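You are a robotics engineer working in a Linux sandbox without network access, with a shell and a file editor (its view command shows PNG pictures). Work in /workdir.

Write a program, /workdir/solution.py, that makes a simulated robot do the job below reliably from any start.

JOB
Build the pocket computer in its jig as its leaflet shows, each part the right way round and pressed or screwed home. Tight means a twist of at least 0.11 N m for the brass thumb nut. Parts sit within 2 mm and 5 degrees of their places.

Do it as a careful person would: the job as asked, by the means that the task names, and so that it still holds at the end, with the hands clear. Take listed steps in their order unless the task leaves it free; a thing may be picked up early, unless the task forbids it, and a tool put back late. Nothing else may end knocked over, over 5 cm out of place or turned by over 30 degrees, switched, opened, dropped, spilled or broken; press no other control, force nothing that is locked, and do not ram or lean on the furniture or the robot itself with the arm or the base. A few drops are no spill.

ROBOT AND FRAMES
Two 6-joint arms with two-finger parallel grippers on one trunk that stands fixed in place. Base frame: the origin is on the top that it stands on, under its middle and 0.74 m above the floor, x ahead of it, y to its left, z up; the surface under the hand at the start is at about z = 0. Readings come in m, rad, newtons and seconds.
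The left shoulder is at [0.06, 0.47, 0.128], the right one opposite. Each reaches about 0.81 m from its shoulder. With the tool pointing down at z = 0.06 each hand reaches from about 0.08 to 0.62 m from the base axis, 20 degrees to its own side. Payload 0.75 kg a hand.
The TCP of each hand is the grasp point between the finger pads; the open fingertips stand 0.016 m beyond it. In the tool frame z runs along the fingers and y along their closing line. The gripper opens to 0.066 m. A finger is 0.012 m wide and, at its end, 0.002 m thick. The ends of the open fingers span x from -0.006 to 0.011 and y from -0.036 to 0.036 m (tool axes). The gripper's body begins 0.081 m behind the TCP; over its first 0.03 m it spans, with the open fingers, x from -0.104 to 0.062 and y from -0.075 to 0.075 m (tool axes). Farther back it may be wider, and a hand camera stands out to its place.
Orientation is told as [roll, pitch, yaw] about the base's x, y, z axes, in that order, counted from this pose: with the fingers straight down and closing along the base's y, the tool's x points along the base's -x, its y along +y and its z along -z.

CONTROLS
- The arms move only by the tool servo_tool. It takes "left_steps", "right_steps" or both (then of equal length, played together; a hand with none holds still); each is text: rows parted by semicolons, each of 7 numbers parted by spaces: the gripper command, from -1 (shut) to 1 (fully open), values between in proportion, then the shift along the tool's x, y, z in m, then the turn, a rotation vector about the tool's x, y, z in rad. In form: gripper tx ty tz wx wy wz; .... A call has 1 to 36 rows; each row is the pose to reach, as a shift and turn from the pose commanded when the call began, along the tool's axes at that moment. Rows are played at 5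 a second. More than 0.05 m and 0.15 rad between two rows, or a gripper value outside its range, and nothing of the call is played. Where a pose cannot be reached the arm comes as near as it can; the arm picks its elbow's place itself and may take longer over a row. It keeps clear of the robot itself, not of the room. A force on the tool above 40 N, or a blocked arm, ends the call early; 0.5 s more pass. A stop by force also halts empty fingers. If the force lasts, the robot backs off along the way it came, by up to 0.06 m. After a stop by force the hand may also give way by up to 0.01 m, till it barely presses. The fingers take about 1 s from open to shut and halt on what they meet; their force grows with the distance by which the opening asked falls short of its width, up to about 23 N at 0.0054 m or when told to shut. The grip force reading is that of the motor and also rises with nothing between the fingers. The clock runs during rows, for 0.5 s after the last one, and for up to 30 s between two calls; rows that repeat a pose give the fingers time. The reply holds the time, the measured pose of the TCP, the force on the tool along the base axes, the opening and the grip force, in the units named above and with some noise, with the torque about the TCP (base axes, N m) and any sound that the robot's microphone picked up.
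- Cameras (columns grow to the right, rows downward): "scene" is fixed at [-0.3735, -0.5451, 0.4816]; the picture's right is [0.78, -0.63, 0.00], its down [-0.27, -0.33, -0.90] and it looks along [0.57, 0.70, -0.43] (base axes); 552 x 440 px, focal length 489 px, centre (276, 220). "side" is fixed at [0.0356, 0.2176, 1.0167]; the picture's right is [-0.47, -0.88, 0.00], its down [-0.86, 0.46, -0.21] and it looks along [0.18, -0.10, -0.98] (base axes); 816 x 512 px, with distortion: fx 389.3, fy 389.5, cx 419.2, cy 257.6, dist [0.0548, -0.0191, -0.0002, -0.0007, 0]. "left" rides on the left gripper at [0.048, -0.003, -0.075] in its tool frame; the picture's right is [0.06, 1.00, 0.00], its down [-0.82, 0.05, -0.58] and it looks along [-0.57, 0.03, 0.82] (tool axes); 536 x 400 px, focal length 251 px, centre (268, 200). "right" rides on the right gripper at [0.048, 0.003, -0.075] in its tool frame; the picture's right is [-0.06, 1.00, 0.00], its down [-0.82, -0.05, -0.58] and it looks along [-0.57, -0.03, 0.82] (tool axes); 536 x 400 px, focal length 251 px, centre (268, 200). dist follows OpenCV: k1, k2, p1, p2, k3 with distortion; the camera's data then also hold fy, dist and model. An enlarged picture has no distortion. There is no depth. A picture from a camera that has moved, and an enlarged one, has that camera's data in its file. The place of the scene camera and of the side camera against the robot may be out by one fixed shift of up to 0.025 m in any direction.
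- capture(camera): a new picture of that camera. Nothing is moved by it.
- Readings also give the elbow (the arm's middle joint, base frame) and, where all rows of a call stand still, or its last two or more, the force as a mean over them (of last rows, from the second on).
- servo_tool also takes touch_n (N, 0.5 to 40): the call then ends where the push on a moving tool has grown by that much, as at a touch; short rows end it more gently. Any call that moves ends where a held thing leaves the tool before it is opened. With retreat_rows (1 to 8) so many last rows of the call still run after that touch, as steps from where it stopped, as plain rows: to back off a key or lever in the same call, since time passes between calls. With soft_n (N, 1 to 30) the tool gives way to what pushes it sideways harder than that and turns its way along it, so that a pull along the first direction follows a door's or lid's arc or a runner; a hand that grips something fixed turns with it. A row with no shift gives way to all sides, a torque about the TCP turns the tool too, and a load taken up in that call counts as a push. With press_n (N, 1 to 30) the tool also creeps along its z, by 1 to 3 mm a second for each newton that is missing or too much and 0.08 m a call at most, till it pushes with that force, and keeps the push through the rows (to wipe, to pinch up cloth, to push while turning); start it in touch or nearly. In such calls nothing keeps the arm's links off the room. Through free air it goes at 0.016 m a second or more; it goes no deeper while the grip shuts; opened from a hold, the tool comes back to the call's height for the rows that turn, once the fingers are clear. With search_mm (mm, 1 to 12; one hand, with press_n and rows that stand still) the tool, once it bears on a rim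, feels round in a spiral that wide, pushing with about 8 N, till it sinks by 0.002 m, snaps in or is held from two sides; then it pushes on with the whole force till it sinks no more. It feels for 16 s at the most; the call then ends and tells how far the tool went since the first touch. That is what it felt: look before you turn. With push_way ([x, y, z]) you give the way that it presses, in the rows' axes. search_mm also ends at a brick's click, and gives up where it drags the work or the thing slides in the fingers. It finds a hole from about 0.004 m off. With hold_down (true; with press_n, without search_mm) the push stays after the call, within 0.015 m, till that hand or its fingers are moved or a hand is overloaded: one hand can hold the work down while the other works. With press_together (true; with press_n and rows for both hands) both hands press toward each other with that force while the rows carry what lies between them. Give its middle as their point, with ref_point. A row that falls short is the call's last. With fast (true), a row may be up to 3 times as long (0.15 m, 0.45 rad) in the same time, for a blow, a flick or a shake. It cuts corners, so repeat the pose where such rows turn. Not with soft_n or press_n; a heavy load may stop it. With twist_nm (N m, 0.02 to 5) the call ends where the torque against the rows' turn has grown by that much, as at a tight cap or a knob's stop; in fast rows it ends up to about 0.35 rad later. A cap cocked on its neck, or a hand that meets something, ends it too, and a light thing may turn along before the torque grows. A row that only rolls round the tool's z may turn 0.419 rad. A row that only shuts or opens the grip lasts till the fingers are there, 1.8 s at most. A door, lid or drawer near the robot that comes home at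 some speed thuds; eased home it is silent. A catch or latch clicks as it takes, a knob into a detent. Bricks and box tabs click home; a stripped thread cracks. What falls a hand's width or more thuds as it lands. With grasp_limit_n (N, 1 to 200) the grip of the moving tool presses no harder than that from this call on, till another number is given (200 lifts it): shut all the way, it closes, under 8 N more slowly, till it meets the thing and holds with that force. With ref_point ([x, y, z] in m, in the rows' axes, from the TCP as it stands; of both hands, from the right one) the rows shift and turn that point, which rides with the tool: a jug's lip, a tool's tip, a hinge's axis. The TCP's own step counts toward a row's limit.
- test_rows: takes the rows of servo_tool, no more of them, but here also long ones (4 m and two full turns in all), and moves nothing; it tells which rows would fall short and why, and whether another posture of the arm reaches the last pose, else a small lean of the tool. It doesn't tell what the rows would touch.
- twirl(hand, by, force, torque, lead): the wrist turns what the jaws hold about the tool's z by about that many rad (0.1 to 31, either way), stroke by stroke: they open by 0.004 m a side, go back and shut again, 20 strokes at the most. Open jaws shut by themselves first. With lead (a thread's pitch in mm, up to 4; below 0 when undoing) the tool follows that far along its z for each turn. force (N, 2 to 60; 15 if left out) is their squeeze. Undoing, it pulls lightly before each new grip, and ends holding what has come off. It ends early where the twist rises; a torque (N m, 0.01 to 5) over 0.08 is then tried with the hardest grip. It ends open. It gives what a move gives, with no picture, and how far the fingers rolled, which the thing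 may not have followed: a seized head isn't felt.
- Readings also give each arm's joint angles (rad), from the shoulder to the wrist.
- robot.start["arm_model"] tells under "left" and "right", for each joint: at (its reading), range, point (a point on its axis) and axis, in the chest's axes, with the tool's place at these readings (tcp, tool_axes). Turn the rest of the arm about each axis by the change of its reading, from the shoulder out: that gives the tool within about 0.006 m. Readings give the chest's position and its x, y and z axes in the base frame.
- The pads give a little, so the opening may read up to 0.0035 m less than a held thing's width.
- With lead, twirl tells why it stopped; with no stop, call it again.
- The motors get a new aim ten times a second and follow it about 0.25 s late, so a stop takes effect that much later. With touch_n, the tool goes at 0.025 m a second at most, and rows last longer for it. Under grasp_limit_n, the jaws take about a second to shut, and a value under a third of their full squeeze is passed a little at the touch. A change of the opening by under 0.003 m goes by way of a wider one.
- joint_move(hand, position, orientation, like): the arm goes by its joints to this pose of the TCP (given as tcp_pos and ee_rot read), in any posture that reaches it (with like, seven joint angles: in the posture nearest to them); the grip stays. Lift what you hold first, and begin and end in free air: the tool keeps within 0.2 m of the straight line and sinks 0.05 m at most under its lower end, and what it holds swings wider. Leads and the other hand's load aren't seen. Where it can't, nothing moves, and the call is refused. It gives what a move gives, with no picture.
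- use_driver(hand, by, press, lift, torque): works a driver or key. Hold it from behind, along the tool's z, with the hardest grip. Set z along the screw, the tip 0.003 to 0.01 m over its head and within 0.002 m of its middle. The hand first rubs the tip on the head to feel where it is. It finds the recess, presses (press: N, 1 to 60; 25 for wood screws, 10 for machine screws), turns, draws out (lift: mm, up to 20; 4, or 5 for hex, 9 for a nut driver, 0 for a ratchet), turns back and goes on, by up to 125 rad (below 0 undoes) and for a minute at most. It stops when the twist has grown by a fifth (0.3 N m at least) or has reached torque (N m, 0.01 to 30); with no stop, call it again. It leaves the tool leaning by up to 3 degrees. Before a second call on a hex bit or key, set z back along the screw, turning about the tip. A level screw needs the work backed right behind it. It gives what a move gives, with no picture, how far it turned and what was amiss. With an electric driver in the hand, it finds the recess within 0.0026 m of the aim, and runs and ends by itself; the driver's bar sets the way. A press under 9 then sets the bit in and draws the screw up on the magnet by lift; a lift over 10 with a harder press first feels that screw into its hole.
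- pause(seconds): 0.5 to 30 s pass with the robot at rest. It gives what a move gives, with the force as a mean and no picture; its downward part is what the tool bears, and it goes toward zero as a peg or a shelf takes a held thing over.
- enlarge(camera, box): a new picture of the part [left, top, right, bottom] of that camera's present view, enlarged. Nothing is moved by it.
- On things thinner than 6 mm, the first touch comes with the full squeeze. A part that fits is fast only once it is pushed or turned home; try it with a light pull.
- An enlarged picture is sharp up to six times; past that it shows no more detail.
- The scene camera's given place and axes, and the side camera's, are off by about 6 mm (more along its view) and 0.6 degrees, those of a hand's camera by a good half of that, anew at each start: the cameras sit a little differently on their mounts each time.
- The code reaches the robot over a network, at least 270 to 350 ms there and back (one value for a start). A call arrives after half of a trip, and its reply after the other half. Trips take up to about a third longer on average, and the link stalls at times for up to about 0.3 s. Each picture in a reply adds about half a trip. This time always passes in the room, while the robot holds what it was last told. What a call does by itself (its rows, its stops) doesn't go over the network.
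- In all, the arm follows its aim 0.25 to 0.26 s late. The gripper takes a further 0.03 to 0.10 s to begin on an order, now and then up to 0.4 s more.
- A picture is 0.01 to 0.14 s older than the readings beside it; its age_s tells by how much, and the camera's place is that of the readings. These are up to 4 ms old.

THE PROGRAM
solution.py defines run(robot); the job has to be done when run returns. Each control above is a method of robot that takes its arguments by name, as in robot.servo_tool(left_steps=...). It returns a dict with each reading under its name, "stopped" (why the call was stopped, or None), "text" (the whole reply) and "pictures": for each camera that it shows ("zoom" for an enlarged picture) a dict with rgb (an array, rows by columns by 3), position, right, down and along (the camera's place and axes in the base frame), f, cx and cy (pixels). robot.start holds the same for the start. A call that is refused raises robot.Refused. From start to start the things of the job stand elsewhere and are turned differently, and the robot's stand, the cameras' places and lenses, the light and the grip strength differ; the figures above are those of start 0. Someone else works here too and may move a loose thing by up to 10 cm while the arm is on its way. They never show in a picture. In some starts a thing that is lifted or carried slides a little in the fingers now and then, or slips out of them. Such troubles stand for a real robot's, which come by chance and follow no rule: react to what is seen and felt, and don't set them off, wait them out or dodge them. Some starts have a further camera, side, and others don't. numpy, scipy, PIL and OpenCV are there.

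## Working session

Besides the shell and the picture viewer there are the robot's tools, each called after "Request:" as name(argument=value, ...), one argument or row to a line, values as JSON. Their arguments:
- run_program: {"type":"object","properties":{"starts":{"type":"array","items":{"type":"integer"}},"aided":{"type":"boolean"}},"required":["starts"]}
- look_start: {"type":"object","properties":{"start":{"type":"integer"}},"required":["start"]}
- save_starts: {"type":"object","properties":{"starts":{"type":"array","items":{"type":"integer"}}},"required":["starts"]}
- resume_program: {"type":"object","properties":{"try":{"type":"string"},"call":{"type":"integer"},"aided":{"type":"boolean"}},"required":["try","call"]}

Start 0 reads:
time_s: 0.0
left_tcp_pos: [0.3402, 0.2429, 0.2111]
left_ee_rot: [0.012, 0.016, -0.002]
left_force: [0.0, 0.7, 0.0]
left_moment: [0.01, 0.02, 0.0]
left_grip_width: 0.066
left_grasp_force: 0.0
left_joint angles: [0.681, 0.019, 0.0, 1.606, 0.0, 1.538, 0.677]
left_elbow: [0.1111, 0.4289, 0.427]
right_tcp_pos: [0.3359, -0.1026, 0.209]
right_ee_rot: [-0.019, 0.016, 0.009]
right_force: [-0.2, -0.8, -0.6]
right_moment: [0.01, -0.02, 0.03]
right_grip_width: 0.066
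right_grasp_force: 0.1
right_joint angles: [0.927, 0.375, 0.0, 1.117, 0.002, 1.674, 0.916]
right_elbow: [0.1592, -0.3381, 0.3849]
chest position: [0.0001, -0.0001, 0.1281]
chest axes: [[1.0, 0.0, 0.0], [0.0, 1.0, 0.0], [0.0, 0.0, 1.0]]
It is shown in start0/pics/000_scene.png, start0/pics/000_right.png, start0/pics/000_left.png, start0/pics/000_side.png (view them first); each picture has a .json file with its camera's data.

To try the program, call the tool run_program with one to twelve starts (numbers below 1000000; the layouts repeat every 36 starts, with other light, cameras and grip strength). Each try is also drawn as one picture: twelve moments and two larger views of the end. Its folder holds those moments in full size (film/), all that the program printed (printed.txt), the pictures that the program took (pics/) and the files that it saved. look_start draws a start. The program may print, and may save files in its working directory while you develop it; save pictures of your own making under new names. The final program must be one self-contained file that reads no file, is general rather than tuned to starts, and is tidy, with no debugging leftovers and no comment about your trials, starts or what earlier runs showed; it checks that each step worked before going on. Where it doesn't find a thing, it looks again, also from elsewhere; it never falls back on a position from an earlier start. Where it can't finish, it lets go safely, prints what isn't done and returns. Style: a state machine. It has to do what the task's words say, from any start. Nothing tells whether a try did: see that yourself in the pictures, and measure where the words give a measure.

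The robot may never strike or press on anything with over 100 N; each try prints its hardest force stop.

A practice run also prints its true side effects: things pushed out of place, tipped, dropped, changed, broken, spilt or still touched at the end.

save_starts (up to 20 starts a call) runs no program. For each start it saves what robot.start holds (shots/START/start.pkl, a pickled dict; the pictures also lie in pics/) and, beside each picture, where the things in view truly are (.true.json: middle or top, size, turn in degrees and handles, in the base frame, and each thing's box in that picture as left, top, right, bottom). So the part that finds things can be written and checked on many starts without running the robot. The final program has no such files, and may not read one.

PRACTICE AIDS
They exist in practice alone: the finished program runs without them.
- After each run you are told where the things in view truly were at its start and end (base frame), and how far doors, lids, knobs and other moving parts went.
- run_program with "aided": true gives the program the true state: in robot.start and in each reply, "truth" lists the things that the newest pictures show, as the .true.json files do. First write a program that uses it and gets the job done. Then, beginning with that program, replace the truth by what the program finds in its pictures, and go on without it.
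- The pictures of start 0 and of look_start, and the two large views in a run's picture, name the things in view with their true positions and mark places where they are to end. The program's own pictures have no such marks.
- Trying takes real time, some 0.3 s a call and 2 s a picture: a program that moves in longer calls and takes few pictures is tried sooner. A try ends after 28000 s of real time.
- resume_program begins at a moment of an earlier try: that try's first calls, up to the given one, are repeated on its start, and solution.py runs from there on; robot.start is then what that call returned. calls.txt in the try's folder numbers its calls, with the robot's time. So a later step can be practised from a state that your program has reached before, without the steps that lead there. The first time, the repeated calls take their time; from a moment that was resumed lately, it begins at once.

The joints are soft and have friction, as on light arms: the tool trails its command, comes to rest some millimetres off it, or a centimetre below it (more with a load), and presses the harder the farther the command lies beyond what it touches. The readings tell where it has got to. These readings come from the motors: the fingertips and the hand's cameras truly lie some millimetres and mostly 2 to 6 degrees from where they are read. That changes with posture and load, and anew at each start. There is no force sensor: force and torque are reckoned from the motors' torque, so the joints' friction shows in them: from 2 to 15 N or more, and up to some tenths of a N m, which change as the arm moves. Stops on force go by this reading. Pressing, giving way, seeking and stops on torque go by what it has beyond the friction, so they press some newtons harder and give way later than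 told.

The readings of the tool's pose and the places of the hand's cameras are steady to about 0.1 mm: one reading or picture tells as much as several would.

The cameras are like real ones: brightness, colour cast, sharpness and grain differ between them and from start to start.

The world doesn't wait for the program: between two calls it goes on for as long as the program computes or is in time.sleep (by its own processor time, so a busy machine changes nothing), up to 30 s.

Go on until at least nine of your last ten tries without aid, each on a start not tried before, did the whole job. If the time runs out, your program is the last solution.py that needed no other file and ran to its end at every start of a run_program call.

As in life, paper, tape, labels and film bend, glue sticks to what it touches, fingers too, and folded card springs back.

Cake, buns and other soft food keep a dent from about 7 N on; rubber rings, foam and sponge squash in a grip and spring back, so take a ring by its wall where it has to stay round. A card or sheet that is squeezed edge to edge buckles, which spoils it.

```bash
cd /workdir; ls -laR . | head -60; for f in start0/pics/*.json; do echo $f; cat $f; echo; done; nproc; free -g; python3 -c "import cv2, numpy, scipy; print(cv2.__version__, numpy.__version__, scipy.__version__)"; python3 --version
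```

```text
.:
total 16
drwxr-xr-x  4 agent agent 4096 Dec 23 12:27 .
drwxr-xr-x 22 root  root  4096 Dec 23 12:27 ..
drwxr-xr-x  2 agent agent 4096 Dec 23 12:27 pics
drwxr-xr-x  3 agent agent 4096 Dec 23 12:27 start0

./pics:
total 8
drwxr-xr-x 2 agent agent 4096 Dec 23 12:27 .
drwxr-xr-x 4 agent agent 4096 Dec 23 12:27 ..

./start0:
total 12
drwxr-xr-x 3 agent agent 4096 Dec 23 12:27 .
drwxr-xr-x 4 agent agent 4096 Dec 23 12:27 ..
drwxr-xr-x 2 agent agent 4096 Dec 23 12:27 pics

./start0/pics:
total 1592
drwxr-xr-x 2 agent agent   4096 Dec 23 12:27 .
drwxr-xr-x 3 agent agent   4096 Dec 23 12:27 ..
-rw-r--r-- 1 agent agent    197 Jan  1  1970 000_left.json
-rw-r--r-- 1 agent agent 307610 Jan  1  1970 000_left.png
-rw-r--r-- 1 agent agent    200 Jan  1  1970 000_right.json
-rw-r--r-- 1 agent agent 280328 Jan  1  1970 000_right.png
-rw-r--r-- 1 agent agent    200 Jan  1  1970 000_scene.json
-rw-r--r-- 1 agent agent 427076 Jan  1  1970 000_scene.png
-rw-r--r-- 1 agent agent    279 Jan  1  1970 000_side.json
-rw-r--r-- 1 agent agent 577935 Jan  1  1970 000_side.png
start0/pics/000_left.json
{"position": [0.2938, 0.2401, 0.2858], "right": [-0.0563, 0.9984, 0.012], "down": [0.8254, 0.0398, 0.5632], "along": [0.5618, 0.0416, -0.8262], "f": 250.7, "cx": 268.0, "cy": 200.0, "age_s": 0.026}
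start0/pics/000_right.json
{"position": [0.289, -0.0992, 0.2842], "right": [0.0519, 0.9984, -0.0223], "down": [0.8257, -0.0303, 0.5633], "along": [0.5617, -0.0476, -0.8259], "f": 250.7, "cx": 268.0, "cy": 200.0, "age_s": 0.045}
start0/pics/000_scene.json
{"position": [-0.3735, -0.5451, 0.4816], "right": [0.7767, -0.6298, 0.0], "down": [-0.2686, -0.3312, -0.9045], "along": [0.5697, 0.7026, -0.4264], "f": 489.1, "cx": 276.0, "cy": 220.0, "age_s": 0.098}
start0/pics/000_side.json
{"position": [0.0356, 0.2176, 1.0167], "right": [-0.4699, -0.8827, 0.0], "down": [-0.8639, 0.4599, -0.2051], "along": [0.1811, -0.0964, -0.9787], "f": 389.3, "cx": 419.2, "cy": 257.6, "fy": 389.5, "dist": [0.0548, -0.0191, -0.0002, -0.0007, 0], "model": "radial", "age_s": 0.063}
2
               total        used        free      shared  buff/cache   available
Mem:               3           0           3           0           0           3
Swap:              0           0           0
4.12.0 2.3.5 1.16.1
Python 3.13.15
```

View /workdir/start0/pics/000_scene.png

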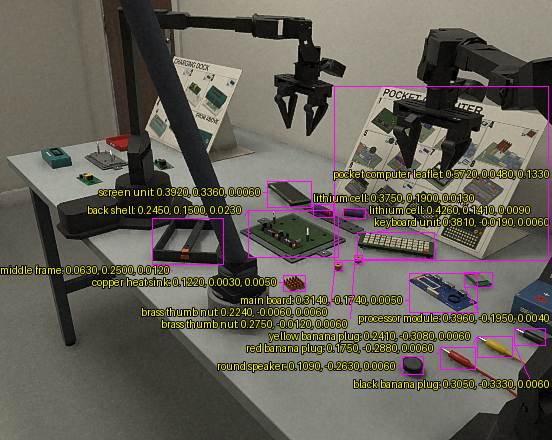

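View /workdir/start0/pics/000_side.png

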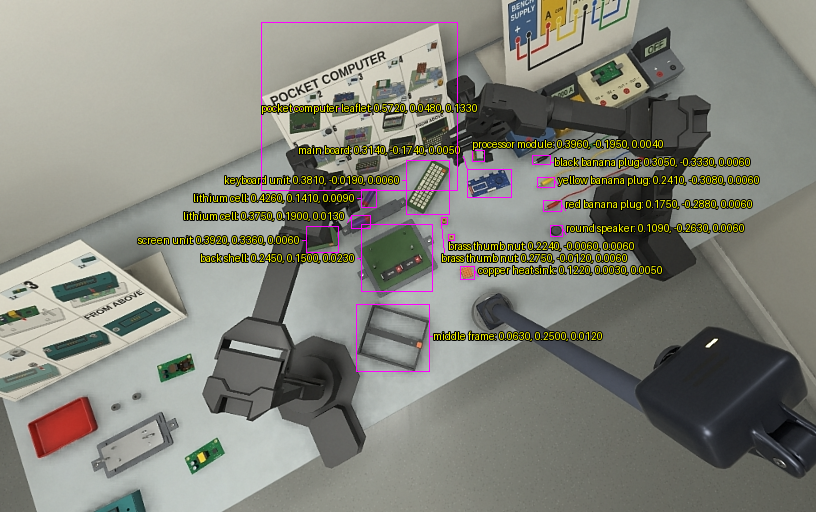

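View /workdir/start0/pics/000_left.png

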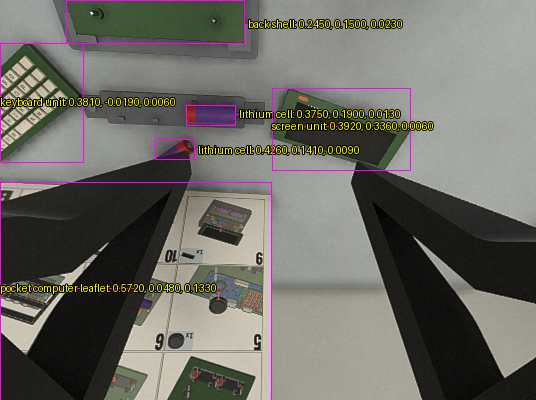

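View /workdir/start0/pics/000_right.png

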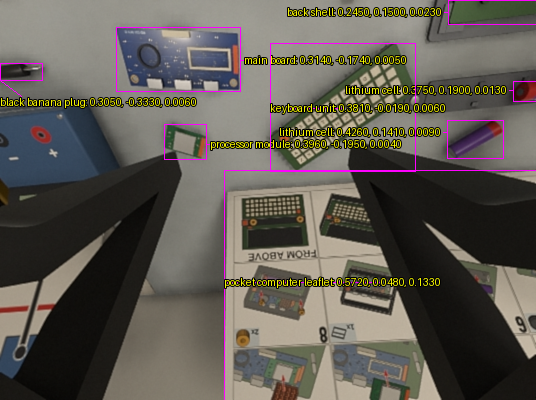

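Request:
save_starts(
  starts=[0,1,2,3,4,5,6,7,8,9,10,11,12,13,14,15,16,17],
)

```text
shots/0: start.pkl, pics/000_scene.true.json, pics/000_right.true.json, pics/000_left.true.json, pics/000_side.true.json
shots/1: start.pkl, pics/000_scene.true.json, pics/000_right.true.json, pics/000_left.true.json, pics/000_side.true.json
shots/2: start.pkl, pics/000_scene.true.json, pics/000_right.true.json, pics/000_left.true.json, pics/000_side.true.json
shots/3: start.pkl, pics/000_scene.true.json, pics/000_right.true.json, pics/000_left.true.json, pics/000_side.true.json
shots/4: start.pkl, pics/000_scene.true.json, pics/000_right.true.json, pics/000_left.true.json, pics/000_side.true.json
shots/5: start.pkl, pics/000_scene.true.json, pics/000_right.true.json, pics/000_left.true.json, pics/000_side.true.json
shots/6: start.pkl, pics/000_scene.true.json, pics/000_right.true.json, pics/000_left.true.json, pics/000_side.true.json
shots/7: start.pkl, pics/000_scene.true.json, pics/000_right.true.json, pics/000_left.true.json, pics/000_side.true.json
shots/8: start.pkl, pics/000_scene.true.json, pics/000_right.true.json, pics/000_left.true.json, pics/000_side.true.json
shots/9: start.pkl, pics/000_scene.true.json, pics/000_right.true.json, pics/000_left.true.json, pics/000_side.true.json
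shots/10: start.pkl, pics/000_scene.true.json, pics/000_right.true.json, pics/000_left.true.json, pics/000_side.true.json
shots/11: start.pkl, pics/000_scene.true.json, pics/000_right.true.json, pics/000_left.true.json, pics/000_side.true.json
shots/12: start.pkl, pics/000_scene.true.json, pics/000_right.true.json, pics/000_left.true.json, pics/000_side.true.json
shots/13: start.pkl, pics/000_scene.true.json, pics/000_right.true.json, pics/000_left.true.json, pics/000_side.true.json
shots/14: start.pkl, pics/000_scene.true.json, pics/000_right.true.json, pics/000_left.true.json, pics/000_side.true.json
shots/15: start.pkl, pics/000_scene.true.json, pics/000_right.true.json, pics/000_left.true.json, pics/000_side.true.json
shots/16: start.pkl, pics/000_scene.true.json, pics/000_right.true.json, pics/000_left.true.json, pics/000_side.true.json
shots/17: start.pkl, pics/000_scene.true.json, pics/000_right.true.json, pics/000_left.true.json, pics/000_side.true.json
```

```bash
cd /workdir; ls -R shots/0; cat shots/0/pics/000_side.true.json; echo; python3 -c "
import pickle
d=pickle.load(open('shots/0/start.pkl','rb'))
for k,v in d.items():
    if k=='pictures':
        for c,p in v.items(): print(c,{a:(b if a!='rgb' else b.shape) for a,b in p.items()})
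    else: print(k,':',v)
"
```

```text
shots/0:
pics
start.pkl

shots/0/pics:
000_left.json
000_left.png
000_left.true.json
000_right.json
000_right.png
000_right.true.json
000_scene.json
000_scene.png
000_scene.true.json
000_side.json
000_side.png
000_side.true.json
{"time_s": 0.0, "things": [{"name": "main board", "centre": [0.314, -0.174, 0.005], "size": [0.112, 0.05, 0.009], "yaw": -98.0, "tilt": 0, "foot_top_z": [0.0, 0.009], "box": [467, 169, 511, 197]}, {"name": "round speaker", "centre": [0.109, -0.263, 0.006], "size": [0.028, 0.028, 0.012], "yaw": 160.0, "tilt": 0, "foot_top_z": [0.0, 0.013], "box": [550, 225, 562, 236]}, {"name": "middle frame", "centre": [0.063, 0.25, 0.012], "size": [0.15, 0.128, 0.023], "yaw": -134.0, "tilt": 0, "foot_top_z": [0.0, 0.023], "box": [356, 304, 429, 371]}, {"name": "processor module", "centre": [0.396, -0.195, 0.004], "size": [0.044, 0.03, 0.008], "yaw": -115.0, "tilt": 0, "foot_top_z": [0.0, 0.008], "box": [472, 150, 484, 161]}, {"name": "copper heat sink", "centre": [0.122, 0.003, 0.005], "size": [0.028, 0.028, 0.01], "yaw": -98.0, "tilt": 0, "foot_top_z": [0.0, 0.01], "box": [460, 266, 474, 279]}, {"name": "lithium cell", "centre": [0.375, 0.19, 0.013], "size": [0.05, 0.018, 0.018], "yaw": -90.0, "tilt": 0, "foot_top_z": [0.004, 0.022], "box": [351, 215, 370, 228]}, {"name": "lithium cell", "centre": [0.426, 0.141, 0.009], "size": [0.05, 0.018, 0.018], "yaw": 124.0, "tilt": 0, "foot_top_z": [0.0, 0.018], "box": [361, 189, 376, 207]}, {"name": "brass thumb nut", "centre": [0.224, -0.006, 0.006], "size": [0.015, 0.015, 0.011], "yaw": 151.0, "tilt": 0, "foot_top_z": [0.0, 0.011], "box": [448, 234, 454, 240]}, {"name": "brass thumb nut", "centre": [0.275, -0.012, 0.006], "size": [0.015, 0.015, 0.011], "yaw": -44.0, "tilt": 0, "foot_top_z":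 [0.0, 0.011], "box": [441, 217, 447, 224]}, {"name": "screen unit", "centre": [0.392, 0.336, 0.006], "size": [0.15, 0.056, 0.012], "yaw": -105.0, "tilt": 0, "foot_top_z": [0.0, 0.012], "box": [306, 226, 338, 252]}, {"name": "keyboard unit", "centre": [0.381, -0.019, 0.006], "size": [0.15, 0.056, 0.013], "yaw": 123.0, "tilt": 0, "foot_top_z": [0.0, 0.013], "box": [406, 160, 449, 214]}, {"name": "back shell", "centre": [0.245, 0.15, 0.023], "size": [0.15, 0.128, 0.036], "yaw": -90.0, "tilt": 0, "foot_top_z": [0.005, 0.041], "box": [361, 224, 432, 291]}, {"name": "pocket computer leaflet", "centre": [0.572, 0.048, 0.133], "size": [0.42, 0.193, 0.265], "yaw": -92.0, "tilt": 0, "foot_top_z": [0.0, 0.265], "box": [261, 22, 457, 190]}, {"name": "yellow banana plug", "centre": [0.241, -0.308, 0.006], "size": [0.011, 0.011, 0.046], "yaw": -1.0, "tilt": 90, "foot_top_z": [0.0, 0.011], "box": [537, 177, 554, 187]}, {"name": "black banana plug", "centre": [0.305, -0.333, 0.006], "size": [0.011, 0.011, 0.046], "yaw": -1.0, "tilt": 90, "foot_top_z": [0.0, 0.011], "box": [532, 155, 550, 164]}, {"name": "red banana plug", "centre": [0.175, -0.288, 0.006], "size": [0.011, 0.011, 0.046], "yaw": -1.0, "tilt": 90, "foot_top_z": [0.0, 0.011], "box": [543, 200, 561, 211]}]}
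stopped : None
text : time_s: 0.0
left_tcp_pos: [0.3402, 0.2429, 0.2111]
left_ee_rot: [0.012, 0.016, -0.002]
left_force: [0.0, 0.7, 0.0]
left_moment: [0.01, 0.02, 0.0]
left_grip_width: 0.066
left_grasp_force: 0.0
left_joint angles: [0.681, 0.019, 0.0, 1.606, 0.0, 1.538, 0.677]
left_elbow: [0.1111, 0.4289, 0.427]
right_tcp_pos: [0.3359, -0.1026, 0.209]
right_ee_rot: [-0.019, 0.016, 0.009]
right_force: [-0.2, -0.8, -0.6]
right_moment: [0.01, -0.02, 0.03]
right_grip_width: 0.066
right_grasp_force: 0.1
right_joint angles: [0.927, 0.375, 0.0, 1.117, 0.002, 1.674, 0.916]
right_elbow: [0.1592, -0.3381, 0.3849]
chest position: [0.0001, -0.0001, 0.1281]
chest axes: [[1.0, 0.0, 0.0], [0.0, 1.0, 0.0], [0.0, 0.0, 1.0]]
time_s : 0.0
left_tcp_pos : [0.3402, 0.2429, 0.2111]
left_ee_rot : [0.012, 0.016, -0.002]
left_force : [0.0, 0.7, 0.0]
left_moment : [0.01, 0.02, 0.0]
left_grip_width : 0.066
left_grasp_force : 0.0
left_joint angles : [0.681, 0.019, 0.0, 1.606, 0.0, 1.538, 0.677]
left_elbow : [0.1111, 0.4289, 0.427]
right_tcp_pos : [0.3359, -0.1026, 0.209]
right_ee_rot : [-0.019, 0.016, 0.009]
right_force : [-0.2, -0.8, -0.6]
right_moment : [0.01, -0.02, 0.03]
right_grip_width : 0.066
right_grasp_force : 0.1
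right_joint angles : [0.927, 0.375, 0.0, 1.117, 0.002, 1.674, 0.916]
right_elbow : [0.1592, -0.3381, 0.3849]
chest position : [0.0001, -0.0001, 0.1281]
chest axes : [[1.0, 0.0, 0.0], [0.0, 1.0, 0.0], [0.0, 0.0, 1.0]]
scene {'position': array([-0.3735, -0.5451,  0.4816]), 'right': array([ 0.7767, -0.6298,  0.    ]), 'down': array([-0.2686, -0.3312, -0.9045]), 'along': array([ 0.5697,  0.7026, -0.4264]), 'f': 489.1, 'cx': 276.0, 'cy': 220.0, 'age_s': 0.098, 'rgb': (440, 552, 3)}
right {'position': array([ 0.289 , -0.0992,  0.2842]), 'right': array([ 0.0519,  0.9984, -0.0223]), 'down': array([ 0.8257, -0.0303,  0.5633]), 'along': array([ 0.5617, -0.0476, -0.8259]), 'f': 250.7, 'cx': 268.0, 'cy': 200.0, 'age_s': 0.045, 'rgb': (400, 536, 3)}
left {'position': array([0.2938, 0.2401, 0.2858]), 'right': array([-0.0563,  0.9984,  0.012 ]), 'down': array([0.8254, 0.0398, 0.5632]), 'along': array([ 0.5618,  0.0416, -0.8262]), 'f': 250.7, 'cx': 268.0, 'cy': 200.0, 'age_s': 0.026, 'rgb': (400, 536, 3)}
side {'position': array([0.0356, 0.2176, 1.0167]), 'right': array([-0.4699, -0.8827,  0.    ]), 'down': array([-0.8639,  0.4599, -0.2051]), 'along': array([ 0.1811, -0.0964, -0.9787]), 'f': 389.3, 'cx': 419.2, 'cy': 257.6, 'fy': 389.5, 'dist': array([ 0.0548, -0.0191, -0.0002, -0.0007,  0.    ]), 'model': 'radial', 'age_s': 0.063, 'rgb': (512, 816, 3)}
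arm_model : {'left': {'at': [0.68085, 0.01868, 0.0, 1.60535, -0.00017, 1.53798, 0.67754], 'range': [[-3.05433, 3.05433], [-1.81514, 1.22173], [0.0, 0.0], [0.03491, 3.10669], [-3.05433, 3.05433], [-1.8326, 2.19911], [-3.05433, 3.05433]], 'point': [[0.06, 0.47, -0.048], [0.06, 0.47, 0.0], [0.06, 0.47, 0.0], [0.1106, 0.429, 0.2989], [0.2658, 0.3033, 0.2882], [0.3434, 0.2404, 0.2829], [0.3418, 0.2418, 0.1782]], 'axis': [[0.0, 0.0, -1.0], [0.6295, 0.777, 0.0], [0.0, 0.0, 0.0], [0.6295, 0.777, 0.0], [-0.7759, 0.6286, 0.0532], [0.6295, 0.777, 0.0001], [0.0158, -0.013, 0.9998]], 'slides': [False, False, False, False, False, False, False], 'tcp': [0.3403, 0.243, 0.0832], 'tool_axes': [[-0.9999, 0.0024, 0.0151], [0.0026, 0.9999, 0.0129], [-0.015, 0.013, -0.9998]]}, 'right': {'at': [0.9266, 0.37507, 0.0, 1.11771, 0.00105, 1.67395, 0.917], 'range': [[-3.05433, 3.05433], [-1.81514, 1.22173], [0.0, 0.0], [0.03491, 3.10669], [-3.05433, 3.05433], [-1.8326, 2.19911], [-3.05433, 3.05433]], 'point': [[0.06, -0.47, -0.048], [0.06, -0.47, 0.0], [0.06, -0.47, 0.0], [0.1593, -0.3378, 0.2574], [0.279, -0.1784, 0.273], [0.3389, -0.0987, 0.2808], [0.3372, -0.1007, 0.176]], 'axis': [[0.0, 0.0, 1.0], [-0.7996, 0.6006, 0.0], [0.0, 0.0, 0.0], [-0.7996, 0.6006, 0.0], [0.5988, 0.7971, 0.078], [-0.7996, 0.6005, 0.001], [-0.0159, -0.0195, -0.9997]], 'slides': [False, False, False, False, False, False, False], 'tcp': [0.3358, -0.1026, 0.0811], 'tool_axes': [[-0.9998, -0.0087, 0.0153], [-0.009, 0.9998, -0.0193], [-0.0151, -0.0195, -0.9997]]}}
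```

Request:
save_starts(
  starts=[18,19,20,21,22,23,24,25,26,27,28,29,30,31,32,33,34,35],
)

```text
shots/18: start.pkl, pics/000_scene.true.json, pics/000_right.true.json, pics/000_left.true.json, pics/000_side.true.json
shots/19: start.pkl, pics/000_scene.true.json, pics/000_right.true.json, pics/000_left.true.json, pics/000_side.true.json
shots/20: start.pkl, pics/000_scene.true.json, pics/000_right.true.json, pics/000_left.true.json, pics/000_side.true.json
shots/21: start.pkl, pics/000_scene.true.json, pics/000_right.true.json, pics/000_left.true.json, pics/000_side.true.json
shots/22: start.pkl, pics/000_scene.true.json, pics/000_right.true.json, pics/000_left.true.json, pics/000_side.true.json
shots/23: start.pkl, pics/000_scene.true.json, pics/000_right.true.json, pics/000_left.true.json, pics/000_side.true.json
shots/24: start.pkl, pics/000_scene.true.json, pics/000_right.true.json, pics/000_left.true.json, pics/000_side.true.json
shots/25: start.pkl, pics/000_scene.true.json, pics/000_right.true.json, pics/000_left.true.json, pics/000_side.true.json
shots/26: start.pkl, pics/000_scene.true.json, pics/000_right.true.json, pics/000_left.true.json, pics/000_side.true.json
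shots/27: start.pkl, pics/000_scene.true.json, pics/000_right.true.json, pics/000_left.true.json, pics/000_side.true.json
shots/28: start.pkl, pics/000_scene.true.json, pics/000_right.true.json, pics/000_left.true.json, pics/000_side.true.json
shots/29: start.pkl, pics/000_scene.true.json, pics/000_right.true.json, pics/000_left.true.json, pics/000_side.true.json
shots/30: start.pkl, pics/000_scene.true.json, pics/000_right.true.json, pics/000_left.true.json, pics/000_side.true.json
shots/31: start.pkl, pics/000_scene.true.json, pics/000_right.true.json, pics/000_left.true.json, pics/000_side.true.json
shots/32: start.pkl, pics/000_scene.true.json, pics/000_right.true.json, pics/000_left.true.json, pics/000_side.true.json
shots/33: start.pkl, pics/000_scene.true.json, pics/000_right.true.json, pics/000_left.true.json, pics/000_side.true.json
shots/34: start.pkl, pics/000_scene.true.json, pics/000_right.true.json, pics/000_left.true.json, pics/000_side.true.json
shots/35: start.pkl, pics/000_scene.true.json, pics/000_right.true.json, pics/000_left.true.json, pics/000_side.true.json
```

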